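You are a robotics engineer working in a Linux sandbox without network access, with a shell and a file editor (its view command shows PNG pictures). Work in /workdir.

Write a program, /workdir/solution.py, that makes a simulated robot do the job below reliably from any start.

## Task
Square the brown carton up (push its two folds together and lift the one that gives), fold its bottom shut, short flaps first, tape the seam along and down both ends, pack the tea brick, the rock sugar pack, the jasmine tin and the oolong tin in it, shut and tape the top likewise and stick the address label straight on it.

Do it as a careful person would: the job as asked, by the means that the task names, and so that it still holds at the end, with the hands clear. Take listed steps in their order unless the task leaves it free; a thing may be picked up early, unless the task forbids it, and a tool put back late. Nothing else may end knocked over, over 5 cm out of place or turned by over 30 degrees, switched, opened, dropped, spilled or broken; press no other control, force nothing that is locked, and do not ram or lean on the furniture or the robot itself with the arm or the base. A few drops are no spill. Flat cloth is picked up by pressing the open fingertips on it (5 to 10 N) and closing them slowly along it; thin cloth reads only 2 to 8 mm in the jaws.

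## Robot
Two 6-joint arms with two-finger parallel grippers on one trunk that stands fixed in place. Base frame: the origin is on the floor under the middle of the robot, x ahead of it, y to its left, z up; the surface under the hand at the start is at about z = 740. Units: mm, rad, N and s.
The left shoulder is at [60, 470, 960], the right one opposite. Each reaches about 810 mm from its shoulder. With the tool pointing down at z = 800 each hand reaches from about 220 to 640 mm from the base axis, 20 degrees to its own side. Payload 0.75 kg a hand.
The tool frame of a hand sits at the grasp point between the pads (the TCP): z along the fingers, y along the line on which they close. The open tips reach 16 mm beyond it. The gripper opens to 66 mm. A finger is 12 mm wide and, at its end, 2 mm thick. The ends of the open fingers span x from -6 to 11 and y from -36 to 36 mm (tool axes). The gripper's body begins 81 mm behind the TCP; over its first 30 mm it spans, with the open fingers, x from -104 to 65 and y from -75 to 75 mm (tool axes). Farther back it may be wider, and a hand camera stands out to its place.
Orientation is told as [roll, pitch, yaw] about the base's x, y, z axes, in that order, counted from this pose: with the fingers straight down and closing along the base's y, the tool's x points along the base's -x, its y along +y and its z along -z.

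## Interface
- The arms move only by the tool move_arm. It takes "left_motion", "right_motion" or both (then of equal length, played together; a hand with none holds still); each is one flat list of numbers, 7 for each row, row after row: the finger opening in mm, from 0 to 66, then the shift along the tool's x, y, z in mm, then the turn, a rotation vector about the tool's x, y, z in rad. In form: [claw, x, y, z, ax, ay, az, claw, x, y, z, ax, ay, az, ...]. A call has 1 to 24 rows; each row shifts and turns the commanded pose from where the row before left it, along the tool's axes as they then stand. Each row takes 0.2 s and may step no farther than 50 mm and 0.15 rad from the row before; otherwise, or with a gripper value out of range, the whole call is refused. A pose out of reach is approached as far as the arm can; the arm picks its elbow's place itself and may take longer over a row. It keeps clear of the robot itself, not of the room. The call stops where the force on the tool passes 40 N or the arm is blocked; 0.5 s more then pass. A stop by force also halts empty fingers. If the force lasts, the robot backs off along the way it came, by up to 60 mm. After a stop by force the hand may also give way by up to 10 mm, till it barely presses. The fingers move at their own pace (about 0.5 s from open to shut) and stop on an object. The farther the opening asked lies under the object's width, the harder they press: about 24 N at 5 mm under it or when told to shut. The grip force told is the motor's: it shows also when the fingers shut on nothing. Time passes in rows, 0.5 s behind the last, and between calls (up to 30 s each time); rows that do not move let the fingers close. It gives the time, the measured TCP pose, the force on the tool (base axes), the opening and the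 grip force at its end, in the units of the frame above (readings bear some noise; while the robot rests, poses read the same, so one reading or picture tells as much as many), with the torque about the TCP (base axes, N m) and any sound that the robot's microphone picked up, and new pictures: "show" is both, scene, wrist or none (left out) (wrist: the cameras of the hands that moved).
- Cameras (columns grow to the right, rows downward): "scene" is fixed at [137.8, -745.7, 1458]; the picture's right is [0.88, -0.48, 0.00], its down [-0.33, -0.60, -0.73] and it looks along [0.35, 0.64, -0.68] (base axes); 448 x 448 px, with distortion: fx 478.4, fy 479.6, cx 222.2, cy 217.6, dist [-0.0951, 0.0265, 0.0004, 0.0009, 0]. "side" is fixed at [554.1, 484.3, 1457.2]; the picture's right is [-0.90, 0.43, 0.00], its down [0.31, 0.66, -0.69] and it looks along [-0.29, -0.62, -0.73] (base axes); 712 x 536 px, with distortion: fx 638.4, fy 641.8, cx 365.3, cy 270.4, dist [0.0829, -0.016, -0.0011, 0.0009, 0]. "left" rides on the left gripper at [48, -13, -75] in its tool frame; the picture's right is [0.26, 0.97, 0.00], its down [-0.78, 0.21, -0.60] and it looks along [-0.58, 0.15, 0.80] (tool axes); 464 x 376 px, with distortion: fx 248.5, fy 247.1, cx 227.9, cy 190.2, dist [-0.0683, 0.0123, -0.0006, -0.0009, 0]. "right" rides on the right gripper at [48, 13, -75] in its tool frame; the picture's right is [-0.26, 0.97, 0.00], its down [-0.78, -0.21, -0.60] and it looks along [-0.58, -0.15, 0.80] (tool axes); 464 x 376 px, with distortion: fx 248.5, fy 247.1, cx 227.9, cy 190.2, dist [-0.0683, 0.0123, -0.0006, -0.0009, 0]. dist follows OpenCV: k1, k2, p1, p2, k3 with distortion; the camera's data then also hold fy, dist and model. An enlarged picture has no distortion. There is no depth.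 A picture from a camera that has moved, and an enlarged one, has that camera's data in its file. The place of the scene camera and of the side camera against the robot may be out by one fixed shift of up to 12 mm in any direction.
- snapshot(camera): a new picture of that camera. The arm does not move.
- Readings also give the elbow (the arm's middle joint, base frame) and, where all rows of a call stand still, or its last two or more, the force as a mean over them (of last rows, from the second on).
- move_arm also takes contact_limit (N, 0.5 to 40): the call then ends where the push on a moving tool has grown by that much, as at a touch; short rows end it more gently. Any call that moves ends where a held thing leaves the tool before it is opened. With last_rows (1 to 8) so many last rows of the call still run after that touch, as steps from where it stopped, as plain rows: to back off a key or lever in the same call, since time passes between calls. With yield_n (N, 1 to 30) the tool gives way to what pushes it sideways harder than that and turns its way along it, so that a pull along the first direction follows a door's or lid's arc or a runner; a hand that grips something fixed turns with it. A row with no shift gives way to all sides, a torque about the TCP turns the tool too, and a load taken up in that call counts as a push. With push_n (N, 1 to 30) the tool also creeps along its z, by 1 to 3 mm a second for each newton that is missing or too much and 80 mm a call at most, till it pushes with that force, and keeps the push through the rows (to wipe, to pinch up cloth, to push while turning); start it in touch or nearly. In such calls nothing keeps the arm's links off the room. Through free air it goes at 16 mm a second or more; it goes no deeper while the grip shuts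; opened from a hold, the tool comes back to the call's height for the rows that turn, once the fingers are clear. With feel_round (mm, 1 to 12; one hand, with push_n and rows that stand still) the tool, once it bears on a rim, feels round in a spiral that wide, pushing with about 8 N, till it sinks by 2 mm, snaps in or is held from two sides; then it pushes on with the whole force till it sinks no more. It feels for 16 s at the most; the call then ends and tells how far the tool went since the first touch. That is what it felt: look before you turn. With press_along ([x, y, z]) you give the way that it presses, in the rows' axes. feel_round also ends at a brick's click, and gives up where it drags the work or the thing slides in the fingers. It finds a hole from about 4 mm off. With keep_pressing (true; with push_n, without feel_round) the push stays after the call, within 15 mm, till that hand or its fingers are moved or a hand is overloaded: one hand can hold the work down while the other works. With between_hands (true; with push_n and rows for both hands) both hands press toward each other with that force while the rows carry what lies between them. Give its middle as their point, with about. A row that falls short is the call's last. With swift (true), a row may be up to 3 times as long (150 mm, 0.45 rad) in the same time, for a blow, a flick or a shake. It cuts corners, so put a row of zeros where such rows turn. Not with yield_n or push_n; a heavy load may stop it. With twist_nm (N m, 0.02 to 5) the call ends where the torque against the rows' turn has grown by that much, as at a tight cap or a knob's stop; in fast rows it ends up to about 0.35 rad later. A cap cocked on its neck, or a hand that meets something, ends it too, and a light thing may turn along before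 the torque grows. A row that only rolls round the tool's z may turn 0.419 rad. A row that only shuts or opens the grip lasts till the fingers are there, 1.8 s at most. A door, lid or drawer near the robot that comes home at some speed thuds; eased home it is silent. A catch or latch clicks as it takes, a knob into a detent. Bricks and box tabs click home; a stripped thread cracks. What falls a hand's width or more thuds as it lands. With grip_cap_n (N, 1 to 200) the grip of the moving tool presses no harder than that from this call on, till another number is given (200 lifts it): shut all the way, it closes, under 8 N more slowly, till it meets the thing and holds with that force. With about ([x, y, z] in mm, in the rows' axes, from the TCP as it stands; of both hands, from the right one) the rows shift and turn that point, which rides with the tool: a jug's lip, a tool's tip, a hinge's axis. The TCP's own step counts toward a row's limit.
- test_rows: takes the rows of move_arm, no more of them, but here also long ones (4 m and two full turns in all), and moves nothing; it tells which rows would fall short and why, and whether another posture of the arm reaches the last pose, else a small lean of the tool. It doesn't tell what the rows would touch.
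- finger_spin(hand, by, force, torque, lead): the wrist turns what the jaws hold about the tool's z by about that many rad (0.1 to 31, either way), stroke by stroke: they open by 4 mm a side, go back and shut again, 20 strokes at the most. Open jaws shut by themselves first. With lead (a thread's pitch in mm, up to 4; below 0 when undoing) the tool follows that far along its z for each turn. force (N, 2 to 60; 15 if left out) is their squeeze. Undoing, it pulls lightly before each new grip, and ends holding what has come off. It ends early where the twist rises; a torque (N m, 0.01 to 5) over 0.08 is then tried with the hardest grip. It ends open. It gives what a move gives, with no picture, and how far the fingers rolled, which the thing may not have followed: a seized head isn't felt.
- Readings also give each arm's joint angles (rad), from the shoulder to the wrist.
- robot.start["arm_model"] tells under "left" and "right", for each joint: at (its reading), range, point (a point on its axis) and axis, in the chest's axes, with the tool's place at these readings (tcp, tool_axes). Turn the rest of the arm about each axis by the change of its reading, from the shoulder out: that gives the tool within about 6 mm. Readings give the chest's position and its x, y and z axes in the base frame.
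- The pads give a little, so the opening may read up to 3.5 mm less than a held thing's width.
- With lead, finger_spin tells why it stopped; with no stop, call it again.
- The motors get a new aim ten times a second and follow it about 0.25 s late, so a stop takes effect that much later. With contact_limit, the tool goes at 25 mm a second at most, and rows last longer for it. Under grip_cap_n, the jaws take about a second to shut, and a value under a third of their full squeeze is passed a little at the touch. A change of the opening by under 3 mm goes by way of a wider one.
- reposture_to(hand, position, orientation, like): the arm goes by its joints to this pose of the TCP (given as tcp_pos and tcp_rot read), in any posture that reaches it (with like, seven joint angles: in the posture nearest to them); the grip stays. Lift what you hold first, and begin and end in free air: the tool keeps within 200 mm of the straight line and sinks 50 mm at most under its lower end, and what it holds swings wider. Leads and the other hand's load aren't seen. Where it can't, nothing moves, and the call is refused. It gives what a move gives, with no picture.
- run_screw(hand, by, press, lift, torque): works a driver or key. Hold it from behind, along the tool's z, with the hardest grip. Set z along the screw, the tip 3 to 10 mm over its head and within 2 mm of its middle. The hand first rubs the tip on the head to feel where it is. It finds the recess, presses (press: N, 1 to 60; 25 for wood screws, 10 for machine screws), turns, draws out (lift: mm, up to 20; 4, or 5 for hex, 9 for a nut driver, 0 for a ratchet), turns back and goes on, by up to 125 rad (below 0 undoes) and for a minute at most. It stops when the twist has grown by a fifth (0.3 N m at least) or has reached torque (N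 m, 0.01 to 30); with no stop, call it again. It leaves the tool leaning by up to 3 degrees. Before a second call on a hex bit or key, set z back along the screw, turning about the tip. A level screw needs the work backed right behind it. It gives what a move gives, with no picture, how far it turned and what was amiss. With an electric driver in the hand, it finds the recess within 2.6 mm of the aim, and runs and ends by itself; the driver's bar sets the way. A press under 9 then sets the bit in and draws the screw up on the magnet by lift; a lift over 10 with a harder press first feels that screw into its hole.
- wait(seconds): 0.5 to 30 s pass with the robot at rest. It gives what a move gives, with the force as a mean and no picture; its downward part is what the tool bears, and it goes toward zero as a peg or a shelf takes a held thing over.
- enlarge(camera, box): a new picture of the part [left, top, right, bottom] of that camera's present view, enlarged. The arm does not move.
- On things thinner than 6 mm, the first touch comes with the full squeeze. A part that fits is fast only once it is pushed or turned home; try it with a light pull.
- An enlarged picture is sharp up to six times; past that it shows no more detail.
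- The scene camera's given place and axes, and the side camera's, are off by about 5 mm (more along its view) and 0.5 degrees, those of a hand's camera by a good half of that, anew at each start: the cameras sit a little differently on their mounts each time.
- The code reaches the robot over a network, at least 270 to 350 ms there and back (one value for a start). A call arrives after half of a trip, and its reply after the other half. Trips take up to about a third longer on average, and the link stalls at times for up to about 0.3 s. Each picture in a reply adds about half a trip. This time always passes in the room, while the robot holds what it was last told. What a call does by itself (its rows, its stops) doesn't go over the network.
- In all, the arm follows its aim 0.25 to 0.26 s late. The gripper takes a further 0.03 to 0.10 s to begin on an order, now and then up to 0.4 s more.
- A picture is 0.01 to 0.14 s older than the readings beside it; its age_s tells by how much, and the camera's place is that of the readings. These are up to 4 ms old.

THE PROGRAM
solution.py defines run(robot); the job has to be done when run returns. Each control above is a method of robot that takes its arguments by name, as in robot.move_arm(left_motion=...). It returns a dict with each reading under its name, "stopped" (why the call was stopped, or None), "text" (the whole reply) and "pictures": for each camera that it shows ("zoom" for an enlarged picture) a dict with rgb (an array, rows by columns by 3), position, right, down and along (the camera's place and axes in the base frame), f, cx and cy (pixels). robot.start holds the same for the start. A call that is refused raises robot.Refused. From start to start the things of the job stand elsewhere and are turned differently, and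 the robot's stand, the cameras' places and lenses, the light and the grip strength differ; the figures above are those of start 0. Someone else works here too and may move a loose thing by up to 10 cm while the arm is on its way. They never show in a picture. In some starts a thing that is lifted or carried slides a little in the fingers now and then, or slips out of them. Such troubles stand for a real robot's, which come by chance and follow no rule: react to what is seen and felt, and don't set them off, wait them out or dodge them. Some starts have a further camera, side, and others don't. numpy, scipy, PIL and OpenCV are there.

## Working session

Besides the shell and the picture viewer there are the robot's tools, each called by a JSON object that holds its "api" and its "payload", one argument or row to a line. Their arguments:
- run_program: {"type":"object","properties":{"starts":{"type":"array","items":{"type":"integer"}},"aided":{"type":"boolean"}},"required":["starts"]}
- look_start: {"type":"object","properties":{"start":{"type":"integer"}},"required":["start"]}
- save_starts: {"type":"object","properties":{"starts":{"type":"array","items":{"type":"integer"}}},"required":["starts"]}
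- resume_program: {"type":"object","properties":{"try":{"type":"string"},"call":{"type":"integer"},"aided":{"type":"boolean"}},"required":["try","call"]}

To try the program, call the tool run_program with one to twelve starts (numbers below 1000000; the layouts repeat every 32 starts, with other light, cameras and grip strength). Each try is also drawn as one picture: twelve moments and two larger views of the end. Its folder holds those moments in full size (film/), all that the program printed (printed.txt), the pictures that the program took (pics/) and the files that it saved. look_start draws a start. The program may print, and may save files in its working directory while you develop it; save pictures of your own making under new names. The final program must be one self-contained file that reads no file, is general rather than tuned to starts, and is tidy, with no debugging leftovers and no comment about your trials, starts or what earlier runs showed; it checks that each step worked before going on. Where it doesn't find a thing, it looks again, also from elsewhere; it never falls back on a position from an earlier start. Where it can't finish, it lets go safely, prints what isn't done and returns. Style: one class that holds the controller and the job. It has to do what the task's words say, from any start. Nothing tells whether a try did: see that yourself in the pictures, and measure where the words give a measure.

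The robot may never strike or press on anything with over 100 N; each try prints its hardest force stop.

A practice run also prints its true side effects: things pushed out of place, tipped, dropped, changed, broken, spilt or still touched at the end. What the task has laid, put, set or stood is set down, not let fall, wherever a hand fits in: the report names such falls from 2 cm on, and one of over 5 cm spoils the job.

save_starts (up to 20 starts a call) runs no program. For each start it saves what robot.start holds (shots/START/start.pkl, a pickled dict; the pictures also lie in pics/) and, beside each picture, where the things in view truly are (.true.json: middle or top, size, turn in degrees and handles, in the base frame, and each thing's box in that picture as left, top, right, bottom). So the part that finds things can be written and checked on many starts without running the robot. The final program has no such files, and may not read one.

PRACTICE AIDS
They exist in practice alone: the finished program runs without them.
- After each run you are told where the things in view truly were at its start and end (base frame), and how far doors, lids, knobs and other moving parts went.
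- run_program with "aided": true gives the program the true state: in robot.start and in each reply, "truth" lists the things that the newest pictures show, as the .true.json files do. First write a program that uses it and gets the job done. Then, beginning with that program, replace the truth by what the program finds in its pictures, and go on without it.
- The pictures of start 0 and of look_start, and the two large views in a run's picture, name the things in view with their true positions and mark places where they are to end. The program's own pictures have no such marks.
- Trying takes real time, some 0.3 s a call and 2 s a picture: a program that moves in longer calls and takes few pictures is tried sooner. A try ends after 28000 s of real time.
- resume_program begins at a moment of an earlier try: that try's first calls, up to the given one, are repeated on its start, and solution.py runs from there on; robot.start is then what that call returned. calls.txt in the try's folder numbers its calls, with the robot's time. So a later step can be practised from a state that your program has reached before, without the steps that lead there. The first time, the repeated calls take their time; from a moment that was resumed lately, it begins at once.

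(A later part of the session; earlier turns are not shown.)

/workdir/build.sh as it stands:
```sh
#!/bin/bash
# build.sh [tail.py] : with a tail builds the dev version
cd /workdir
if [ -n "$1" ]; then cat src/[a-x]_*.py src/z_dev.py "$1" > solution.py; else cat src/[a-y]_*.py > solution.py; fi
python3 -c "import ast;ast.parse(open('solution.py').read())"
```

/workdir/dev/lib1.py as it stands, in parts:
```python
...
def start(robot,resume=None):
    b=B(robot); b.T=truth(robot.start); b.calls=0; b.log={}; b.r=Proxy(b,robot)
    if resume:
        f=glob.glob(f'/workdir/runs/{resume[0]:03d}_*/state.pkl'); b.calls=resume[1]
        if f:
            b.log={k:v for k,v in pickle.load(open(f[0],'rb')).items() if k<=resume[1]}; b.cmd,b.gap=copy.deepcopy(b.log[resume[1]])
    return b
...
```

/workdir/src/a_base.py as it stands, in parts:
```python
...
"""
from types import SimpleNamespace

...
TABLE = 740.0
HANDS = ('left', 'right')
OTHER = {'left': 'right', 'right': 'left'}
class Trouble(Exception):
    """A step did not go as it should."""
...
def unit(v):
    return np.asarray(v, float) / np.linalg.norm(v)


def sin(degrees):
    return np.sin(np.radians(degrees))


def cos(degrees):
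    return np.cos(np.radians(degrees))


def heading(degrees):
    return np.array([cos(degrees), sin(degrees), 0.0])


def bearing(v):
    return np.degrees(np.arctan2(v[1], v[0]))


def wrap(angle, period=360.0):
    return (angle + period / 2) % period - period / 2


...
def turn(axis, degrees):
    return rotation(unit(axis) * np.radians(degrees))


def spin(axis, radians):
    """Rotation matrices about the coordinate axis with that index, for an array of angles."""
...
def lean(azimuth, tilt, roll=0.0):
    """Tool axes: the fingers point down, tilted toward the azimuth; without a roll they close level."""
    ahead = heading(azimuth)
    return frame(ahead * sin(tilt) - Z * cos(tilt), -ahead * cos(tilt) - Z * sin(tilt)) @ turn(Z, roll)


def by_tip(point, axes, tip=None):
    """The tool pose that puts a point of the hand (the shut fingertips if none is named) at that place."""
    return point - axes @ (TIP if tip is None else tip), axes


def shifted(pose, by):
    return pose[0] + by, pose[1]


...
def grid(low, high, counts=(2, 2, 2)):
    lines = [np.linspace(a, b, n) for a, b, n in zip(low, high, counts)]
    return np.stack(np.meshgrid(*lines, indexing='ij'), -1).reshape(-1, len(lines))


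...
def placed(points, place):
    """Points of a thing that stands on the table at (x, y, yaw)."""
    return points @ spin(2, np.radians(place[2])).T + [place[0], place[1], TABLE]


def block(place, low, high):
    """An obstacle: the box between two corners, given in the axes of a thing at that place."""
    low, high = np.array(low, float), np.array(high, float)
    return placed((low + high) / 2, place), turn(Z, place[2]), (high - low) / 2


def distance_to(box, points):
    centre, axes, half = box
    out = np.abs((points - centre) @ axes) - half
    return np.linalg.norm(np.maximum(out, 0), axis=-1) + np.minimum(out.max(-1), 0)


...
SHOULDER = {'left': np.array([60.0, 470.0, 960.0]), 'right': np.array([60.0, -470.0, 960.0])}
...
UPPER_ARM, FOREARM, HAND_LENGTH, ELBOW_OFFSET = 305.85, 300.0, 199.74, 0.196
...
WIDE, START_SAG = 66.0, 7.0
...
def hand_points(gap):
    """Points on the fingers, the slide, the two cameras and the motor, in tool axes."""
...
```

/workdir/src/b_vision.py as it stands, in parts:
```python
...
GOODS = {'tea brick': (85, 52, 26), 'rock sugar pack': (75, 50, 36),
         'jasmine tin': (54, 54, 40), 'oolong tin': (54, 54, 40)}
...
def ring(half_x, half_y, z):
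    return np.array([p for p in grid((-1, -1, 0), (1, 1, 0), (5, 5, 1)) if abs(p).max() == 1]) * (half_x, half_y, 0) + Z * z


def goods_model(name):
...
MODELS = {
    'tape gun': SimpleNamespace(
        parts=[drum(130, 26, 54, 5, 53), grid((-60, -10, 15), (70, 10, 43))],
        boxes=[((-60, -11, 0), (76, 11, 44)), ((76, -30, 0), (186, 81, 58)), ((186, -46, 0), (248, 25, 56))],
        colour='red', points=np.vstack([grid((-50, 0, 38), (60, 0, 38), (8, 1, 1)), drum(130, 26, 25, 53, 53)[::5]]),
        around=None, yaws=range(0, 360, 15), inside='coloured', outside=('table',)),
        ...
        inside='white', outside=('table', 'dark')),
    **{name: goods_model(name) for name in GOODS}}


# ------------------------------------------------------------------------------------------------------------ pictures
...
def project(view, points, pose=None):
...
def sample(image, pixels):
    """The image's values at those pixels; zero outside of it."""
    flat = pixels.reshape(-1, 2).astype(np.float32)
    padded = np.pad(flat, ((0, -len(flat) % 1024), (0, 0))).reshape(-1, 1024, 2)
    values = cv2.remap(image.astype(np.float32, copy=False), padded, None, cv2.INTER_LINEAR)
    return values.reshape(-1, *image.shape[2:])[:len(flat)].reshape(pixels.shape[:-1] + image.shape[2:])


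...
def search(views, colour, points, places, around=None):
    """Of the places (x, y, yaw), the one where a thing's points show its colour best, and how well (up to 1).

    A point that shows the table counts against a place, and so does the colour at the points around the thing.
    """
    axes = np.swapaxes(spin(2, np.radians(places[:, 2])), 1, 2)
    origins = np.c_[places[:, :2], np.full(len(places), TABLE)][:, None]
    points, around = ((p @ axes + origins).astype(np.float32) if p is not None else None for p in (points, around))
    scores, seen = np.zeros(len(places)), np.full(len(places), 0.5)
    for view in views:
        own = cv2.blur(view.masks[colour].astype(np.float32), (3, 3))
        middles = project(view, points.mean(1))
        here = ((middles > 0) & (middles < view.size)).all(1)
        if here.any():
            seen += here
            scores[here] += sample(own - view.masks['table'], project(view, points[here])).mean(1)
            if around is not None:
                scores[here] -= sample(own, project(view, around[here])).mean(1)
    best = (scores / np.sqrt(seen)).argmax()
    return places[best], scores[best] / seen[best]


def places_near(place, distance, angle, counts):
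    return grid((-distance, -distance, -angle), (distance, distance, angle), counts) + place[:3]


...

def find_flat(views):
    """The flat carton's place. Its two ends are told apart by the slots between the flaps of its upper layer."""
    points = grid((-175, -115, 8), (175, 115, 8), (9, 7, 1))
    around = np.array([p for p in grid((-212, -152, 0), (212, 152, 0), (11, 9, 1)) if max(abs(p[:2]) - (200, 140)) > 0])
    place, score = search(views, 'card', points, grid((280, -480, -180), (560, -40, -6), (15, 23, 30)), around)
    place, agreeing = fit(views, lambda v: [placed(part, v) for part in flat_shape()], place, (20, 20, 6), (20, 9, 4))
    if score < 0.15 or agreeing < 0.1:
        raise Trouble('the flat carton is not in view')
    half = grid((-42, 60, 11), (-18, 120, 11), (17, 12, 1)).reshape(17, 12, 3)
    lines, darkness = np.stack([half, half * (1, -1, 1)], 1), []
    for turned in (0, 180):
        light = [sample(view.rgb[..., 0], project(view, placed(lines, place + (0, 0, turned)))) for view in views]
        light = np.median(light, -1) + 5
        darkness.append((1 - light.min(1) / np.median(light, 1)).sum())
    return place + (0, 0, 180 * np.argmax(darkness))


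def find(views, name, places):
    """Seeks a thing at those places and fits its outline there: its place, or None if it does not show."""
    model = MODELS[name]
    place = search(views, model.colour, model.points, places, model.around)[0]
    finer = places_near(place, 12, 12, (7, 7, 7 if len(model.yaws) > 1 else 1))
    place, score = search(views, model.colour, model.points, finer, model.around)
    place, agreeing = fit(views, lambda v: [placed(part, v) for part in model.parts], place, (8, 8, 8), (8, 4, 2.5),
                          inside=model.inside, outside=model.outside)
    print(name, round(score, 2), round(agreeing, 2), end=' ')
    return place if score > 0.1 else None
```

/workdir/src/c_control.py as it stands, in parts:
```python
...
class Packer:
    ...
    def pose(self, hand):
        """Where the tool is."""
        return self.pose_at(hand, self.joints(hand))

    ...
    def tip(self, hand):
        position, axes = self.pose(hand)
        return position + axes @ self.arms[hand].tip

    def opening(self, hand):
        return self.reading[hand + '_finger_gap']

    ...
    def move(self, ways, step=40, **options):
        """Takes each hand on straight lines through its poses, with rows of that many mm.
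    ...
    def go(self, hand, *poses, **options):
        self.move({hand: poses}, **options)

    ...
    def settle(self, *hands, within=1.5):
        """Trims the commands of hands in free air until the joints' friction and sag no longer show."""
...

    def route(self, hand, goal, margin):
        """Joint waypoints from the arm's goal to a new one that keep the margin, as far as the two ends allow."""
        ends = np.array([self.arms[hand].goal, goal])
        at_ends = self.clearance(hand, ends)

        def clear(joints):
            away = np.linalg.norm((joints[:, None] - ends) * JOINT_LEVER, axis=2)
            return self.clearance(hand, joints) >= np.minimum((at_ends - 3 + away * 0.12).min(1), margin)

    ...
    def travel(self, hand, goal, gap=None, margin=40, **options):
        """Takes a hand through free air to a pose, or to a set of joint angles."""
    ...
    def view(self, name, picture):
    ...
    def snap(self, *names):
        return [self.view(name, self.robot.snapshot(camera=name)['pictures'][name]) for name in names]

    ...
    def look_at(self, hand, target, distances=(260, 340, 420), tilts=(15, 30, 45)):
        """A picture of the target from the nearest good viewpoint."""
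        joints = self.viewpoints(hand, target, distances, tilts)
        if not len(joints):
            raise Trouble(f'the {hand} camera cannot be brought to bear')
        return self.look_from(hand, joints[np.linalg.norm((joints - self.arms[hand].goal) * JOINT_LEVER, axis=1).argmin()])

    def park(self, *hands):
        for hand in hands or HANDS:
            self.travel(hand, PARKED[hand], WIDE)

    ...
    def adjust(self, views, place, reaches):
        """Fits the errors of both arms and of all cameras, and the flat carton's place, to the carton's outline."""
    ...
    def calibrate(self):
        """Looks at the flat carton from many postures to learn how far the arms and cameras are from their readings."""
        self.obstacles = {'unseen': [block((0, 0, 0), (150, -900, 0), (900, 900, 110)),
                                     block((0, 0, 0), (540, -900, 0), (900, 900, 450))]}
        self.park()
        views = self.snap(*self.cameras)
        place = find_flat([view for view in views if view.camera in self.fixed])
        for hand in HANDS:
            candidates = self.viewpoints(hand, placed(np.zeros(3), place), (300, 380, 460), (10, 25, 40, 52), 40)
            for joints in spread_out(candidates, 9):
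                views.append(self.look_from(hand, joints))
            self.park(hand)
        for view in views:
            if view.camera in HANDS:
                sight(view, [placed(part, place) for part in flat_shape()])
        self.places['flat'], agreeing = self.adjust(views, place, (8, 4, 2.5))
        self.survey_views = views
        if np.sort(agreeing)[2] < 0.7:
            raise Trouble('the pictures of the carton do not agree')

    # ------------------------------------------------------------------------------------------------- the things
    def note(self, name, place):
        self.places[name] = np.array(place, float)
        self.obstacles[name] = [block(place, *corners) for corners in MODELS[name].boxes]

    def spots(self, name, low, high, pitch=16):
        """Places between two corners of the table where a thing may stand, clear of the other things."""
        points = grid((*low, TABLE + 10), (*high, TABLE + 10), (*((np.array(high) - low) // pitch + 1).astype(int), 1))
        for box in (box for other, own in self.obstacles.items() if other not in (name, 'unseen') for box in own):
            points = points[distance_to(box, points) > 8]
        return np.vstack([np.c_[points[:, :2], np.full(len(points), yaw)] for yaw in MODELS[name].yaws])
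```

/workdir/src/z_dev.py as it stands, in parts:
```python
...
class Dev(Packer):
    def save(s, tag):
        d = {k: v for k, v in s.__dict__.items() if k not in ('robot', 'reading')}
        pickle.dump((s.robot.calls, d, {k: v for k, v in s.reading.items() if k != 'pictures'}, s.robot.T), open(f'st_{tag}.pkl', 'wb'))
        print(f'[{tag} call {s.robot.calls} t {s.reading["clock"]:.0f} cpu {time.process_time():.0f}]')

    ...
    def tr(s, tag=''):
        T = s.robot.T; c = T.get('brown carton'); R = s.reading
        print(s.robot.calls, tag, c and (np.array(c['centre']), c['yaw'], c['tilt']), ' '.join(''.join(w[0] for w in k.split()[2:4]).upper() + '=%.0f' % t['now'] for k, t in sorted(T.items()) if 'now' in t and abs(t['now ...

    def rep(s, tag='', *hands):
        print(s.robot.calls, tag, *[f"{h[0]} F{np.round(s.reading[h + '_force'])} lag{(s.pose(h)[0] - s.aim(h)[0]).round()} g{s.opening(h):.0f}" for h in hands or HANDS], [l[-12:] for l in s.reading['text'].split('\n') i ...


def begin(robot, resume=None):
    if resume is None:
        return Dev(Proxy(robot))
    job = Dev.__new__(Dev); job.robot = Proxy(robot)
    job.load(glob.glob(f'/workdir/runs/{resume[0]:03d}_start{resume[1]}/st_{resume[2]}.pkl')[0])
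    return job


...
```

```bash
cd /workdir; python3 - <<'E'
s=open('/workdir/src/b_vision.py').read()
s=s.replace("    print(name, round(score, 2), round(agreeing, 2), end=' ')\n","").replace("return place if score > 0.1 else None","return place if score > 0.2 and agreeing > 0.1 else None")
s=s.replace("def find_flat(views):","def find_flat(views, near=None):").replace("""    place, score = search(views, 'card', points, grid((280, -480, -180), (560, -40, -6), (15, 23, 30)), around)
""","""    places = grid((280, -480, -180), (560, -40, -6), (15, 23, 30)) if near is None else places_near(near, 110, 40, [12] * 3)
    place, score = search(views, 'card', points, places, around)
""").replace("""        raise Trouble('the flat carton is not in view')
""","""        raise Trouble('the flat carton is not in view')
    if near is not None:
        return place
""")
open('/workdir/src/b_vision.py','w').write(s)
s=open('/workdir/src/a_base.py').read()
s=s.replace("from types import","from itertools import product\nfrom types import")
s=s.replace("def block(place","""def swept(points, places):
    \"\"\"Those points for each of many places.\"\"\"
    axes = np.swapaxes(spin(2, np.radians(places[:, 2])), 1, 2)
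    return points @ axes + np.c_[places[:, :2], np.full(len(places), TABLE)][:, None]


def block(place""")
open('/workdir/src/a_base.py','w').write(s)
s=open('/workdir/src/b_vision.py').read()
s=s.replace("""    axes = np.swapaxes(spin(2, np.radians(places[:, 2])), 1, 2)
    origins = np.c_[places[:, :2], np.full(len(places), TABLE)][:, None]
    points, around = ((p @ axes + origins).astype(np.float32) if p is not None else None for p in (points, around))
""","""    points, around = swept(points, places), None if around is None else swept(around, places)
""")
open('/workdir/src/b_vision.py','w').write(s)
s=open('/workdir/src/c_control.py').read()
s=s.replace("    def route(self","""    def choose(self, hand, make, *choices, enough=20, **options):
        \"\"\"The poses that make gives for the choices with enough room, or else the most; earlier choices are preferred.\"\"\"
        ranks = list(product(*(range(len(values)) for values in choices)))
        plans = [make(*(values[k] for values, k in zip(choices, rank))) for rank in ranks]
        room = self.room(hand, [pose for plan in plans for pose in plan], **options).reshape(len(plans), -1).min(1)
        best = (np.minimum(room, enough) - np.sum(ranks, 1) * 0.7).argmax()
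        return plans[best], room[best]

    def route(self""")
s=s.replace("""        self.places['flat'], agreeing = self.adjust(views, place, (8, 4, 2.5))
        self.survey_views = views
        if np.sort(agreeing)[2] < 0.7:
            raise Trouble('the pictures of the carton do not agree')
""","""        place, agreeing = self.adjust(views, place, (8, 4, 2.5))
        if np.sort(agreeing)[2] < 0.7:
            raise Trouble('the pictures of the carton do not agree')
        self.note_flat(place)
        return views
""")
s+='''
    def note_flat(self, place):
        self.places['carton'] = place
        self.obstacles['carton'] = [block(place, (-190, -131, 0), (190, 131, 14))]

    def seek(self, name, views=()):
        """Finds a thing on the table, in the pictures at hand or else in new ones from one place after another."""
        low, high = REGIONS.get(name, REGIONS['goods'])
        views, stands = list(views), grid((*low, TABLE), (*high, TABLE), (5, 7, 1))[[17, 12, 22, 15, 19, 8, 26]]
        for stand in stands:
            place = find(views, name, self.spots(name, low, high)) if views else None
            if place is not None:
                return self.note(name, place)
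            hand = 'left' if stand[1] > -100 else 'right'
            self.park(OTHER[hand])
            views = views[-4:] + [self.look_at(hand, stand, (340, 420, 500))]
        raise Trouble(f'the {name} is not to be seen')

    def survey(self):
        """Calibrates, and finds the things on the table and the table's front edge."""
        views = self.calibrate()
        views.append(self.look_at('left', np.array([420, 130, TABLE]), (380, 440), (0, 15)))
        views.append(self.look_at('right', np.array([420, -540, TABLE]), (380, 440), (0, 15)))
        for name in MODELS:
            self.seek(name, views)
        del self.obstacles['unseen']
        points = grid((150, -650, TABLE), (330, 350, TABLE), (37, 40, 1)).reshape(37, 40, 3)
        shown = sum(sample(view.masks['table'], project(view, points)) for view in views).sum(1)
        self.edge = points[np.argmax(shown > shown.max() / 2), 0, 0]

    def free_around(self, points, ignore=('carton',)):
        """For each set of points, its least distance from the things on the table."""
        boxes = [box for name, own in self.obstacles.items() if name not in ignore for box in own]
        return np.min([distance_to(box, points).min(-1) for box in boxes], 0)
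'''
open('/workdir/src/c_control.py','w').write(s)
s=open('/workdir/src/b_vision.py').read()
s=s.replace("""    **{name: goods_model(name) for name in GOODS}}
""","""    **{name: goods_model(name) for name in GOODS}}
REGIONS = {'tape gun': ((200, -760), (600, -300)), 'board': ((520, -600), (840, 100)), 'goods': ((200, -400), (720, 440))}
""")
open('/workdir/src/b_vision.py','w').write(s)
E
cat > src/d_square.py <<'E'

    # --------------------------------------------------------------------------------------------------- squaring

    def see_flat(self):
        self.park()
        self.note_flat(find_flat(self.snap(*HANDS, 'scene'), self.places['carton']))
        return self.places['carton']

    def fold_poses(self, place):
        """The left hand's pose with its open fingertips at the fold that stays; the right's at the one that gives."""
        left, right = lean(place[2], 25), lean(place[2] + 180, 22, 180)
        return by_tip(placed(X * -194, place), left), by_tip(placed(X * 194, place), right)

    def flat_goal(self, place):
        """Where the flat carton leaves room for both hands and for its own opening."""
        rim = np.vstack([ring(190, 130, 8), grid((-145, -130, 8), (145, 130, 8), (4, 2, 1))])
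        walls = grid((0, -130, 0), (1, 130, 0), (1, 9, 1)) + (np.linspace(0, 115, 5)[:, None] * (Z - X))[:, None] - X * 190
        hands = [position - Z * TABLE + hand_points(gap) @ axes.T + X * away
                 for (position, axes), gap, away in zip(self.fold_poses((0, 0, 0)), (WIDE, 0), (-8, 15))]
        goals = np.vstack([place, grid((340, -330, -102), (440, -180, -66), (6, 16, 7))])
        room = self.free_around(swept(np.vstack([rim, *walls, *hands]), goals))
        change = goals - place
        change[:, 2] = wrap(change[:, 2])
        way = np.min([self.free_around(swept(rim, place + change * t)) for t in (0.2, 0.4, 0.6, 0.8)], 0)
        support = swept(grid((-200, -50, 0), (200, 50, 0)), goals)[..., 0].min(1) - self.edge
        scores = np.minimum.reduce([room, way + 10, support + 5, np.full(len(goals), 16)])
        scores -= np.linalg.norm((goals - FLAT_PLACE) * (0.1, 0.06, 0.35), axis=1)
        scores[0] += 5
        return goals[scores.argmax()]

    def slide_flat(self):
        """Slides the flat carton under two fingertips to where it can be opened."""
        for _ in range(4):
            place = self.see_flat()
            change = self.flat_goal(place) - place
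            change[2] = wrap(change[2])
            if not change.any():
                return
            stops = place + np.linspace(0, min(1, 50 / (abs(change[2]) + 1)), 5)[:, None] * change
            ways = {}
            for hand, side in zip(HANDS, (1, -1)):
                points = swept([(Y * side * 100 + Z * 10) @ turn(Z, stops[2, 2])], stops)[:, 0]
                azimuth = bearing(points[2] - SHOULDER[hand])
                ways[hand] = self.choose(hand, lambda a, t: [by_tip(p, lean(azimuth + a, t)) for p in points],
                                         (0, 20, -20), (25, 35, 45, 55), gap=0, ignore=('table', 'carton', OTHER[hand]))[0]
                self.travel(hand, shifted(ways[hand][0], Z * 30), 0)
            self.settle(*HANDS, within=4)
            self.move({hand: [(*way[0], Z * -6)] for hand, way in ways.items()}, step=12)
            drag = {hand: unit(way[-1][0] - way[0][0]) * 1.5 - Z * 6 for hand, way in ways.items()}
            self.move({hand: [(*pose, drag[hand]) for pose in way[1:]] for hand, way in ways.items()}, step=12)
            self.move({hand: [(*shifted(way[-1], Z * 70), Z * 0)] for hand, way in ways.items()})
            self.note_flat(stops[-1])
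        self.see_flat()

    def touch_down(self, hand, pose, force=4):
        """Lowers a hand to a pose on a surface, and tells by how much the surface is higher than was thought."""
        self.go(hand, (*shifted(pose, -Z * 3), -Z * force), step=8)
        return self.pose(hand)[0][2] - pose[0][2]

    def open_tube(self, push, height):
        """Pushes the flat carton's folds together and lifts the one that gives, on past upright as card springs back."""
        place = self.places['carton']
        toward = -heading(place[2])
        left, right = self.fold_poses(place)
        left, right = shifted(left, toward * 8), shifted(right, -toward * 12)
        self.travel('left', shifted(left, Z * 45), WIDE)
        self.travel('right', shifted(right, Z * 45), 0)
        self.move({'left': [shifted(left, Z * 14)], 'right': [shifted(right, Z * 14)]}, step=15)
        self.settle(*HANDS, within=2.5)
        self.touch_down('left', left, 6)
        right = shifted(right, Z * (self.touch_down('right', right) + height))
        self.rep('down')
        self.go('right', (*shifted(right, Z * 6), Z * 0), step=8)
        self.go('right', right, step=4)
        self.settle('right', within=1)
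        self.rep('hover')
        left, right = shifted(left, -toward * 12 - Z * 3), shifted(right, toward * 16)
        self.move({'left': [(*left, -Z * 6), (*left, -Z * 6 - toward * push * 0.8)],
                   'right': [right, (*right, toward * push)]}, step=5)
        self.rep('push'); self.tr()
        hinge = placed(X * 30, place)

        def arc(angle, radius):
            return by_tip(hinge + radius * (Z * sin(angle) - toward * cos(angle)), right[1])

        self.go('right', shifted(right, Z * 25), step=3)
        self.rep('lift'); self.robot.snapshot(camera='left'); self.tr()
        self.move({'left': [(*left, -Z * 6 - toward * 3)], 'right': [(*arc(25, 158), toward * 5)]}, step=5)
        self.rep('25'); self.tr()
        self.go('right', (*arc(40, 155), toward * 3), step=6)
        self.rep('40'); self.tr()
        if np.dot(self.tip('right') - hinge, -toward) > 140:
            self.move({'left': [(*left, Z * 0), shifted(left, toward * 15), shifted(left, toward * 15 + Z * 70)],
                       'right': [(*right, toward * 3), (*shifted(right, -toward * 15), Z * 0),
                                 shifted(right, Z * 70 - toward * 15)]}, step=10)
            return False
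        self.go('right', (*arc(55, 153), toward), arc(70, 151), arc(80, 149), step=8)
        self.rep('80'); self.tr()
        self.go('left', (*shifted(left, toward * 8 + Z * 10), Z * 0), shifted(left, toward * 60 + Z * 110),
                shifted(left, toward * 160 + Z * 190))
        self.go('right', *[arc(angle, 149) for angle in (90, 100, 110, 120, 130, 140)], step=8, show='scene')
        self.rep('140'); self.tr()
        self.go('right', (*arc(125, 153), Z * 0), arc(110, 163), arc(95, 173), shifted(arc(95, 173), Z * 40 - toward * 40),
                step=12)
        return True
E
sed -i "s/^WIDE, START_SAG = .*/WIDE, START_SAG = 66.0, 7.0\nFLAT_PLACE = np.array([390.0, -250, -84])/" src/a_base.py
cat > tmp/run.py <<'E'
def true_flat(T):
    w=T['brown carton left wall']; y=bearing(np.array(w['pivot'])-w['centre']); return np.r_[(np.array(w['centre'])+heading(y)*110)[:2],y]
@guarded
def run(robot):
    j=begin(robot)
    j.survey(); j.save('survey')
    print(j.places['carton'],j.places['carton']-true_flat(j.robot.T),j.edge,j.flat_goal(j.places['carton']))
    j.slide_flat(); j.save('slid')
    print(j.places['carton'],j.places['carton']-true_flat(j.robot.T)); j.tr()
    print(j.open_tube(16,3.5)); j.robot.snapshot(camera='scene'); j.tr(); j.save('tube')
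E
./build.sh tmp/run.py
```

```text
(no output)
```

{"api": "run_program", "payload": {
  "starts": [22,20],
  "aided": true
}}

```text
start 22: the program ran to its end; ended at 235 s after 90 calls; force stops 0; side effects: none; picture: runs/060_start22/film.png
truly, at the start (base frame, mm): tea brick middle [380.0, 277.0, 753.0], turned -147.0 degrees; brown carton inside top [322.0, -234.0, 823.0], turned -9.0 degrees; rock sugar pack middle [387.0, 172.0, 758.0], turned 82.0 degrees; jasmine tin middle [384.0, 66.0, 760.0], turned 44.0 degrees; oolong tin middle [537.0, 33.0, 760.0], turned -167.0 degrees; address label middle [514.0, 261.0, 815.0], turned -89.0 degrees; brown carton left wall middle [299.0, -185.0, 748.0], turned to 2.0 degrees (shut 90.0, open 0.0); brown carton left top flap middle [313.0, -99.0, 748.0], turned to 0.0 degrees (shut 90.0, open 0.0); brown carton front top flap middle [344.0, -100.0, 742.0], turned to 0.0 degrees (shut 90.0, open 0.0); brown carton left bottom flap middle [285.0, -272.0, 748.0], turned to 0.0 degrees (shut 90.0, open 0.0); brown carton front bottom flap middle [315.0, -280.0, 742.0], turned to 0.0 degrees (shut 90.0, open 0.0); label feeder middle [547.0, 262.0, 777.0], turned -89.0 degrees; brown carton back wall middle [487.0, -216.0, 751.0], turned to 178.0 degrees (shut 90.0, open 0.0); brown carton back top flap middle [502.0, -126.0, 751.0], turned to 0.0 degrees (shut 90.0, open 0.0); brown carton back bottom flap middle [472.0, -306.0, 751.0], turned to 0.0 degrees (shut 90.0, open 0.0); brown carton right wall middle [517.0, -221.0, 745.0], turned to 2.0 degrees (shut 90.0, open 0.0)
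truly, at the end (base frame, mm): brown carton middle [381.0, -16.0, 768.0], turned -81.0 degrees; tea brick middle [380.0, 277.0, 753.0], turned -147.0 degrees; brown carton inside top [340.0, -42.0, 848.0], turned -81.0 degrees; rock sugar pack middle [387.0, 172.0, 758.0], turned 82.0 degrees; jasmine tin middle [383.0, 66.0, 760.0], turned 43.0 degrees; oolong tin middle [537.0, 33.0, 760.0], turned -167.0 degrees; address label middle [514.0, 261.0, 815.0], turned -89.0 degrees; brown carton left wall middle [377.0, 11.0, 808.0], turned to 20.8 degrees (shut 90.0, open 0.0); brown carton back wall middle [406.0, -174.0, 791.0], turned to 159.2 degrees (shut 90.0, open 0.0); brown carton left bottom flap middle [290.0, -3.0, 808.0], turned to 0.0 degrees (shut 90.0, open 0.0); brown carton back bottom flap middle [316.0, -188.0, 791.0], turned to 0.3 degrees (shut 90.0, open 0.0); brown carton left top flap middle [463.0, 25.0, 808.0], turned to 0.3 degrees (shut 90.0, open 0.0); brown carton right bottom flap middle [324.0, -214.0, 751.0], turned to 0.2 degrees (shut 90.0, open 0.0); brown carton back top flap middle [496.0, -159.0, 791.0], turned to 0.2 degrees (shut 90.0, open 0.0); brown carton front bottom flap middle [291.0, -30.0, 769.0], turned to 0.7 degrees (shut 90.0, open 0.0); brown carton right top flap middle [496.0, -187.0, 752.0], turned to 0.9 degrees (shut 90.0, open 0.0)
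truly, parts that move: brown carton left wall turns from 90 (shut) to 0 (open) degrees: 2 at the start, 2 to 72.3 on the way, 20.8 at the end; brown carton left top flap turns from 90 (shut) to 0 (open) degrees: 0 at the start, 0 to 0.4 on the way, 0.3 at the end; brown carton front top flap turns from 90 (shut) to 0 (open) degrees: 0 at the start, 0 to 0.8 on the way, 0.8 at the end; brown carton left bottom flap turns from 90 (shut) to 0 (open) degrees: 0 at the start, 0 to 0 on the way, 0 at the end; brown carton front bottom flap turns from 90 (shut) to 0 (open) degrees: 0 at the start, 0 to 0.7 on the way, 0.7 at the end; brown carton back wall turns from 90 (shut) to 0 (open) degrees: 178 at the start, 107.7 to 178 on the way, 159.2 at the end; brown carton back top flap turns from 90 (shut) to 0 (open) degrees: 0 at the start, 0 to 0.5 on the way, 0.2 at the end; brown carton back bottom flap turns from 90 (shut) to 0 (open) degrees: 0 at the start, 0 to 0.5 on the way, 0.3 at the end
[survey call 31 t 109 cpu 14]
[ 410.  -209.4   -9.4] [ 2.5 -6.5 -0.1] 195.0 [ 380. -220.  -84.]
[slid call 65 t 183 cpu 16]
[ 389.2 -224.8  -83.3] [ 2.8 -6.5  0.2]
65  (array([ 378., -139.,  742.]), -83.0, 0) BW=178 LW=2 RW=2
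74 down l F[-0.  4.  9.] lag[1. 1. 4.] g66 r F[-2. -0.  1.] lag[ 0. -0.  3.] g0 
80 hover l F[-1.  3.  9.] lag[0. 1. 3.] g66 r F[-1.  1.  0.] lag[-0.  1. -0.] g0 
81 push l F[-4. 21.  8.] lag[5. 5. 4.] g66 r F[  4. -16.  -1.] lag[ 2. -3. -2.] g0 
81  (array([ 377., -136.,  742.]), -83.0, 0) BW=178 LW=2 RW=2
82 lift l F[-3. 18. 10.] lag[5. 5. 4.] g66 r F[  5. -14.  -2.] lag[ 1. -1. -4.] g0 
83  (array([ 377., -137.,  742.]), -83.0, 0) BW=171 LW=9 RW=2
84 25 l F[-1. 10. 10.] lag[6. 5. 3.] g66 r F[ 2. -8. -2.] lag[ 1. -8. -5.] g0 
84  (array([ 377., -138.,  742.]), -83.0, 0) BW=157 LW=23 RW=2
85 40 l F[-1. 11. 12.] lag[6. 5. 3.] g66 r F[-0. -9.  2.] lag[  3. -13.  -3.] g0 
85  (array([ 377., -138.,  743.]), -83.0, 0) BW=142 LW=38 RW=2
86 80 l F[-4. 14. 11.] lag[6. 5. 3.] g65 r F[ -6. -19.  13.] lag[ 11. -31.   5.] g0 
86  (array([ 380., -140.,  743.]), -82.0, 1) BW=108 LW=72 RW=2
88 140 l F[ 2. -3. -1.] lag[-1. -5.  3.] g66 r F[-4. -3.  0.] lag[-2. -4.  1.] g0 
88  (array([381., -16., 768.]), -81.0, 14) BW=159 FB=1 FT=1 LW=21 RT=1 RW=2
True
90  (array([381., -16., 768.]), -81.0, 14) BW=159 FB=1 FT=1 LW=21 RT=1 RW=2
[tube call 90 t 234 cpu 17]

start 20: the program ran to its end; ended at 124 s after 37 calls; force stops 0; side effects: none; picture: runs/060_start20/film.png
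truly, at the start (base frame, mm): tea brick middle [459.0, 28.0, 753.0], turned 38.0 degrees; brown carton inside top [494.0, -162.0, 823.0], turned -119.0 degrees; rock sugar pack middle [338.0, 165.0, 758.0], turned -128.0 degrees; jasmine tin middle [342.0, -2.0, 760.0], turned -118.0 degrees; oolong tin middle [432.0, 221.0, 760.0], turned 81.0 degrees; address label middle [606.0, 90.0, 815.0], turned -127.0 degrees; brown carton back bottom flap middle [376.0, -279.0, 751.0], turned to 0.0 degrees (shut 90.0, open 0.0); brown carton front bottom flap middle [453.0, -140.0, 742.0], turned to 0.0 degrees (shut 90.0, open 0.0); brown carton left bottom flap middle [471.0, -115.0, 748.0], turned to 0.0 degrees (shut 90.0, open 0.0); brown carton right bottom flap middle [364.0, -308.0, 745.0], turned to -0.0 degrees (shut 90.0, open 0.0); brown carton back wall middle [456.0, -324.0, 751.0], turned to 178.0 degrees (shut 90.0, open 0.0); brown carton left wall middle [548.0, -157.0, 748.0], turned to 2.0 degrees (shut 90.0, open 0.0); brown carton right wall middle [441.0, -350.0, 745.0], turned to 2.0 degrees (shut 90.0, open 0.0); brown carton back top flap middle [535.0, -368.0, 751.0], turned to 0.0 degrees (shut 90.0, open 0.0); brown carton front top flap middle [613.0, -228.0, 742.0], turned to 0.0 degrees (shut 90.0, open 0.0); brown carton left top flap middle [624.0, -200.0, 748.0], turned to 0.0 degrees (shut 90.0, open 0.0)
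truly, at the end (base frame, mm): brown carton middle [533.0, -184.0, 742.0], turned -119.0 degrees; tea brick middle [459.0, 28.0, 753.0], turned 38.0 degrees; brown carton inside top [494.0, -162.0, 823.0], turned -119.0 degrees; rock sugar pack middle [338.0, 165.0, 758.0], turned -128.0 degrees; jasmine tin middle [342.0, -2.0, 760.0], turned -118.0 degrees; oolong tin middle [432.0, 221.0, 760.0], turned 81.0 degrees; address label middle [606.0, 90.0, 815.0], turned -127.0 degrees; brown carton right bottom flap middle [364.0, -308.0, 745.0], turned to -0.0 degrees (shut 90.0, open 0.0); brown carton back bottom flap middle [376.0, -279.0, 751.0], turned to 0.0 degrees (shut 90.0, open 0.0); brown carton right wall middle [441.0, -350.0, 745.0], turned to 2.0 degrees (shut 90.0, open 0.0); brown carton back wall middle [456.0, -324.0, 751.0], turned to 178.0 degrees (shut 90.0, open 0.0); brown carton right top flap middle [517.0, -392.0, 745.0], turned to -0.0 degrees (shut 90.0, open 0.0); brown carton back top flap middle [535.0, -368.0, 751.0], turned to 0.0 degrees (shut 90.0, open 0.0); label feeder middle [633.0, 70.0, 777.0], turned -127.0 degrees
truly, parts that move: brown carton back bottom flap turns from 90 (shut) to 0 (open) degrees: 0 at the start, 0 to 0 on the way, 0 at the end; brown carton front bottom flap turns from 90 (shut) to 0 (open) degrees: 0 at the start, 0 to 0 on the way, 0 at the end; brown carton left bottom flap turns from 90 (shut) to 0 (open) degrees: 0 at the start, 0 to 0 on the way, 0 at the end; brown carton right bottom flap turns from 90 (shut) to 0 (open) degrees: -0 at the start, -0 to -0 on the way, -0 at the end; brown carton back wall turns from 90 (shut) to 0 (open) degrees: 178 at the start, 178 to 178 on the way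, 178 at the end; brown carton left wall turns from 90 (shut) to 0 (open) degrees: 2 at the start, 2 to 2 on the way, 2 at the end; brown carton right wall turns from 90 (shut) to 0 (open) degrees: 2 at the start, 2 to 2 on the way, 2 at the end; brown carton back top flap turns from 90 (shut) to 0 (open) degrees: 0 at the start, 0 to 0 on the way, 0 at the end
[survey call 32 t 113 cpu 13]
[ 490.4 -253.2 -119. ] [-4.  -0.1  0.1] 235.0 [ 400. -290.  -90.]
Traceback (most recent call last):
  File "solution.py", line 1090, in run
    f(robot)
    ~^^^^^^^
  File "solution.py", line 1102, in run
    j.slide_flat(); j.save('slid')
    ~~~~~~~~~~~~^^
  File "solution.py", line 976, in slide_flat
    self.travel(hand, shifted(ways[hand][0], Z * 30), 0)
    ~~~~~~~~~~~^^^^^^^^^^^^^^^^^^^^^^^^^^^^^^^^^^^^^^^^^
  File "solution.py", line 764, in travel
    raise Trouble(f'a pose is out of the {hand} arm\'s reach')
<run_path>.Trouble: a pose is out of the left arm's reach
```

```bash
cd /workdir; ls runs/060_start22/film runs/060_start22/pics | tr '\n' ' '; tail -8 runs/060_start22/calls.txt | cut -c1-160; grep -v truly runs/012_start7/printed.txt | cut -c1-170 | tail -32
```

```text
runs/060_start22/film: 00_0s.png 01_13s.png 02_33s.png 03_51s.png 04_69s.png 05_88s.png 06_115s.png 07_139s.png 08_163s.png 09_184s.png 10_218s.png 11_235s.png  runs/060_start22/pics: 000_left.json 000_left.png 000_right.json 000_right.png 000_scene.json 000_scene.png 000_side.json 000_side.png 004_scene.json 004_scene.png 005_right.json 005_right.png 006_left.json 006_left.png 007_side.json 007_side.png 008_left.json 008_left.png 010_left.json 010_left.png 011_left.json 011_left.png 013_left.json 013_left.png 014_left.json 014_left.png 018_left.json 018_left.png 019_left.json 019_left.png 021_left.json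 021_left.png 022_left.json 022_left.png 026_right.json 026_right.png 027_right.json 027_right.png 029_right.json 029_right.png 030_right.json 030_right.png 034_right.json 034_right.png 036_right.json 036_right.png 037_right.json 037_right.png 039_right.json 039_right.png 040_right.json 040_right.png 045_left.json 045_left.png 047_right.json 047_right.png 051_left.json 051_left.png 052_right.json 052_right.png 053_scene.json 053_scene.png 068_left.json 068_left.png 069_right.json 069_right.png 070_scene.json 070_scene.png 086_left.json 086_left.png 087_right.json 087_right.png 088_scene.json 088_scene.png 108_left.json 108_left.png 114_scene.json 114_scene.png 116_scene.json 116_scene.png 83 213.3 s snapshot
84 216.1 s move_arm
85 218.4 s move_arm
86 222.2 s move_arm
87 224.6 s move_arm
88 230.2 s move_arm
89 234.5 s move_arm
90 234.8 s snapshot
25 r t 64.6 p [ 415.2 -456.5  815.1] e [  3.2 -13.2  -5.2] r [-0.  -0.2 -1.8] F [2.6, -8.6, -2.6] M [-0.12, -0.12, -0.02] g 0.0 25.3 
   carton ([412.0, -185.0, 743.0], -88.0, 1) BW=157.9 LW=22.1
40 r t 66.8 p [ 414.  -438.   849.8] e [  2.  -15.8  -3.5] r [-0.1 -0.2 -2.2] F [-0.9, -10.3, 1.2] M [-0.02, -0.08, -0.04] g 0.0 25.8 
   carton ([412.0, -185.0, 743.0], -88.0, 1) BW=143.7 LW=36.3
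55 r t 69.1 p [ 416.  -409.8  880.2] e [  4.  -16.5   0.4] r [-0.1 -0.4 -2.2] F [-3.0, -10.3, 7.2] M [0.08, -0.06, -0.01] g 0.0 25.9 
   carton ([413.0, -186.0, 743.0], -88.0, 1) BW=128.3 LW=51.7
70 r t 71.3 p [ 419.1 -371.5  903.2] e [  7.1 -13.6   7.2] r [ 0.3 -1.2 -1.9] F [-5.4, -9.7, 14.1] M [0.08, -0.05, 0.02] g 0.0 25.4 
   carton ([414.0, -186.0, 743.0], -87.0, 1) BW=111.6 LW=68.4
80 r t 73.2 p [ 418.1 -337.9  913.5] e [ 6.1 -5.2 12.8] r [ 1.  -1.5 -1. ] F [-4.9, -5.8, 19.0] M [0.12, 0.06, 0.14] g 0.0 25.7 
   carton ([415.0, -187.0, 744.0], -87.0, 1) BW=98.4 LT=1.4 LW=81.6
   carton ([415.0, -186.0, 742.0], -87.0, 0) BW=98.8 LT=1.5 LW=81.2 RW=81.2
90 r t 78.4 p [ 417.2 -305.4  916.3] e [ 5.2  1.9 13.4] r [ 1.3 -1.7 -0.2] F [-4.3, -2.2, 14.8] M [0.1, 0.01, 0.13] g 0.0 25.6 
   carton ([415.0, -186.0, 742.0], -87.0, 0) BW=88 LT=1.4 LW=92 RW=92
100 r t 80.2 p [ 415.8 -275.1  912.7] e [ 3.8  6.9 12. ] r [ 1.5 -1.6  0.2] F [-2.0, 0.4, 13.6] M [0.11, -0.02, 0.1] g 0.0 25.5 
   carton ([415.0, -186.0, 742.0], -87.0, 0) BW=76.9 LT=1.4 LW=103.1 RW=103.1
110 r t 82.1 p [ 414.2 -249.3  904.9] e [ 2.2  8.1 10.8] r [ 1.5 -1.3  0.1] F [-2.4, 2.1, 9.3] M [0.13, 0.02, 0.04] g 0.0 25.1 
   carton ([415.0, -186.0, 742.0], -87.0, 0) BW=67.1 LT=1.4 LW=112.9 RW=112.9
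120 r t 84.2 p [ 412.3 -235.4  884.6] e [ 0.3 -1.1  1.3] r [ 0.2 -0.  -0.2] F [-3.7, -2.9, 0.8] M [-0.01, 0.04, 0.08] g 0.0 25.7 
   carton ([415.0, -187.0, 742.0], -87.0, 0) BW=57.8 LT=1.3 LW=122.2 RW=122.2
130 r t 86.1 p [ 411.9 -215.5  870. ] e [-0.1 -2.   1.3] r [-0.1 -0.   0.1] F [-3.4, -2.7, 1.6] M [-0.04, -0.01, 0.11] g 0.0 25.8 
   carton ([415.0, -185.0, 742.0], -87.0, 0) BW=48.9 LT=1.3 LW=131.1 RW=131.1
140 r t 88.0 p [ 418.5 -198.1  861.9] e [ 6.5 -2.6 11.2] r [ 0.7 -1.  -0.5] F [-3.4, -6.4, 13.1] M [0.07, 0.03, 0.13] g 0.0 25.9 
   carton ([422.0, -174.0, 742.0], -86.0, 0) BW=45 LT=1.2 LW=135 RW=135
125 r t 90.4 p [ 412.4 -217.6  875.5] e [ 0.4  3.7 -4.3] r [-0.1  0.6 -0.2] F [4.2, 2.1, -0.4] M [0.03, 0.0, -0.11] g 0.0 25.8 
   carton ([420.0, -171.0, 742.0], -87.0, 0) BW=55.1 LT=1.2 LW=124.9 RW=124.9
110 r t 92.7 p [ 413.5 -249.2  902.8] e [ 1.5  3.4 -4.4] r [ 0.   0.5 -0.2] F [4.0, 1.9, -1.1] M [0.06, 0.0, -0.09] g 0.0 25.6 
   carton ([419.0, -167.0, 742.0], -87.0, 0) BW=72.1 LT=1.2 LW=107.9 RW=107.9
95 r t 95.1 p [ 413.  -287.9  922.2] e [ 1.   4.6 -4.1] r [ 0.2  0.6 -0.2] F [4.7, 1.2, -1.2] M [0.03, 0.0, -0.07] g 0.0 25.8 
   carton ([419.0, -167.0, 742.0], -87.0, 0) BW=91.2 LT=1.2 LW=88.8 RW=88.8
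   carton ([419.0, -167.0, 742.0], -87.0, 0) BW=94.5 LT=1.2 LW=85.5 RW=85.5
   carton ([419.0, -167.0, 742.0], -87.0, 0) BW=94.5 LT=1.2 LW=85.5 RW=85.5
```

View /workdir/runs/060_start22/film.png

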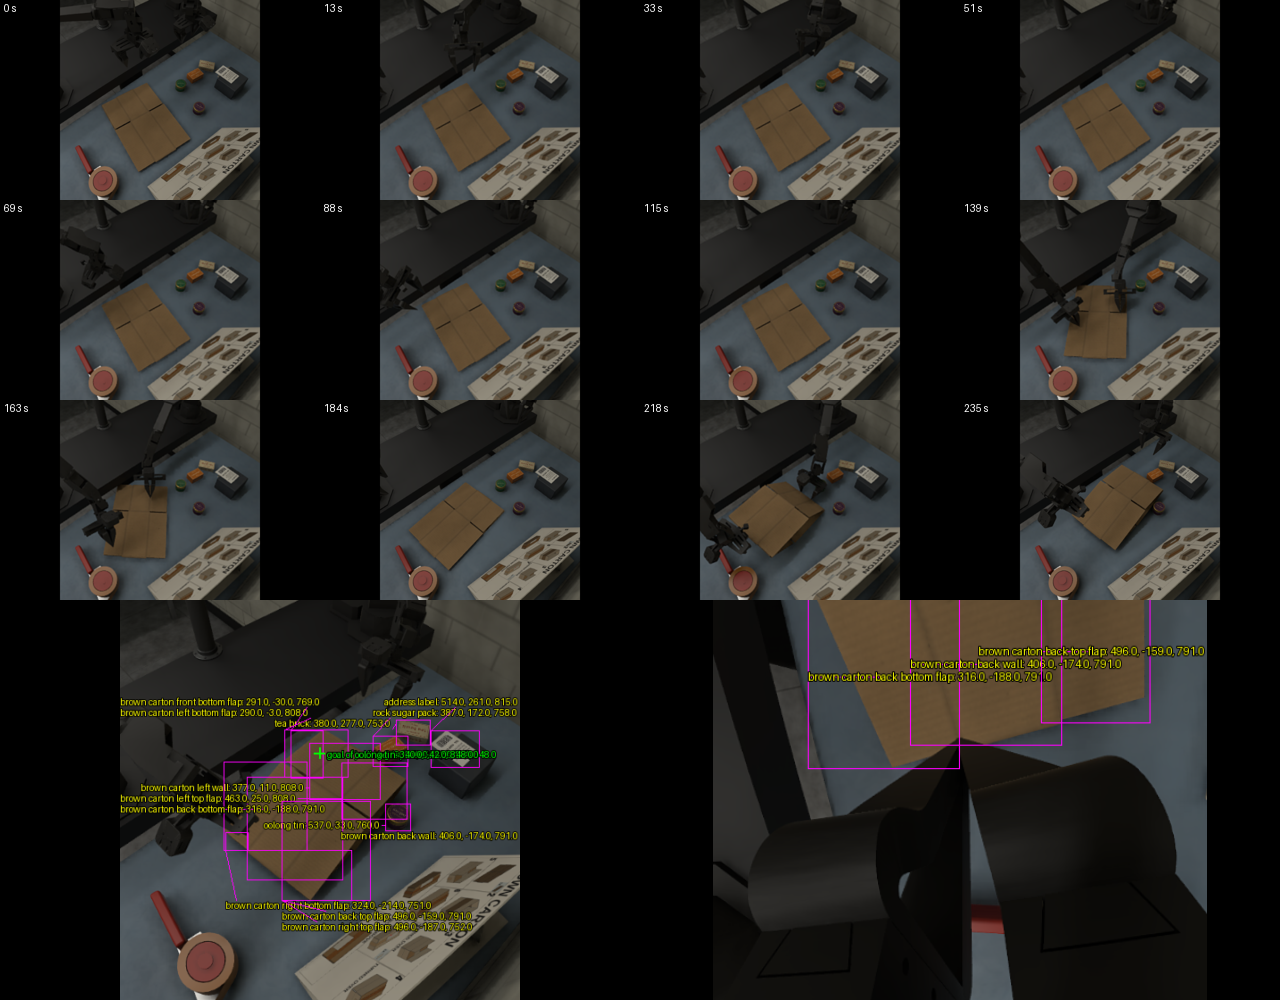

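```bash
cd /workdir
python3 - <<'E'
s=open('/workdir/src/d_square.py').read()
s=s.replace("left, right = lean(place[2], 25), lean(place[2] + 180, 22, 180)","left, right = lean(place[2], 28, 180), lean(place[2] + 180, 22, 180)")
s=s.replace("by_tip(placed(X * -194, place), left), by_tip(placed(X * 194, place), right)","by_tip(placed(X * -190 + Z * 5, place), left, TIP_EDGE), by_tip(placed(X * 190 + Z * 4, place), right, TIP_EDGE)")
s=s.replace("""        scores = np.minimum.reduce([room, way + 10, support + 5, np.full(len(goals), 16)])
""","""        position, axes = self.fold_poses((0, 0, 0))[0]
        wrists = swept([position - Z * TABLE - axes[:, 2] * HAND_LENGTH], goals)[:, 0] - self.arms['left'].shift
        reach = UPPER_ARM + FOREARM - np.linalg.norm(wrists - SHOULDER['left'], axis=1)
        scores = np.minimum.reduce([room, way + 10, support + 5, reach - 12, np.full(len(goals), 16)])
""")
s=s.replace("""            ways = {}
            for hand, side in zip(HANDS, (1, -1)):
                points = swept([(Y * side * 100 + Z * 10) @ turn(Z, stops[2, 2])], stops)[:, 0]
""","""            spots = ring(150, 85, 9)
            nearest = spots[np.linalg.norm(swept(spots, stops) - SHOULDER['left'], axis=2).max(0).argmin()]
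            ways = {}
            for hand, spot in zip(HANDS, (nearest, nearest * (-0.5, -0.5, 1))):
                points = swept([spot], stops)[:, 0]
""").replace("(25, 35, 45, 55), gap=0","(25, 35, 45, 52), gap=0")
a=s.index("        hinge = placed(X * 30, place)")
s=s[:a]+'''        hinge = placed(X * 30 + Z * 3, place) + toward * 3

        def arc(angle, forward_push, down=0.0, radius=160.0):
            point = hinge + radius * (Z * sin(angle) - toward * cos(angle))
            return *by_tip(point, right[1], TIP_EDGE), toward * forward_push - Z * down

        self.go('right', shifted(right, Z * 25), step=3)
        self.rep('lift'); self.tr()
        self.move({'left': [(*left, -Z * 6 - toward * 3)], 'right': [arc(25, 7)]}, step=5)
        self.go('right', arc(40, 6, 1), step=6)
        self.rep('40'); self.tr()
        if np.dot(self.tip('right') - hinge, -toward) > 143:
            self.move({'left': [(*left, Z * 0), shifted(left, toward * 15), shifted(left, toward * 15 + Z * 70)],
                       'right': [(*right, toward * 3), (*shifted(right, -toward * 15), Z * 0),
                                 shifted(right, Z * 70 - toward * 15)]}, step=10)
            return False
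        self.go('right', arc(55, 6, 4), arc(70, 6, 10), arc(84, 5, 18), step=8)
        self.rep('84'); self.tr()
        self.move({'left': [(*shifted(left, toward * 8 + Z * 12), Z * 0), shifted(left, toward * 35 + Z * 60),
                            shifted(left, toward * 110 + Z * 150), shifted(left, toward * 170 + Z * 200)],
                   'right': [arc(87, 4, 19), arc(93, 2, 18), arc(99, 0, 15), arc(105, 0, 12)]}, step=25)
        self.rep('105'); self.tr()
        self.go('right', arc(115, 0, 9), arc(125, 0, 7), arc(137, 0, 7), step=8, show='scene')
        self.rep('137'); self.tr()
        self.go('right', arc(125, 0, 1), arc(110, 0, 0, 166), arc(95, 0, 0, 175), arc(80, 0, 0, 215), step=12)
        return True
'''
s=s.replace("left, right = shifted(left, toward * 8), shifted(right, -toward * 12)","left, right = shifted(left, toward * 10), shifted(right, -toward * 14)")
s=s.replace("shifted(left, -toward * 12 - Z * 3), shifted(right, toward * 16)","shifted(left, -toward * 10 - Z * 3), shifted(right, toward * 14)")
open('/workdir/src/d_square.py','w').write(s)
s=open('/workdir/src/a_base.py').read()
s=s.replace("FLAT_PLACE =","TIP_EDGE = np.array([8.0, 0, 16])                               # of the fingertips, on the camera's side\nFLAT_PLACE =")
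open('/workdir/src/a_base.py','w').write(s)
E
cat > tmp/run.py <<'E'
@guarded
def run(robot):
    s=22 if abs(robot.start['clock']-109)<1.5 else 20
    j=begin(robot,(60,s,'survey'))
    j.slide_flat(); j.save('slid'); print(j.places['carton'])
    print(j.open_tube(16,4.5)); j.robot.snapshot(camera='scene'); j.tr(); j.save('tube')
E
./build.sh tmp/run.py
```

```text
(no output)
```

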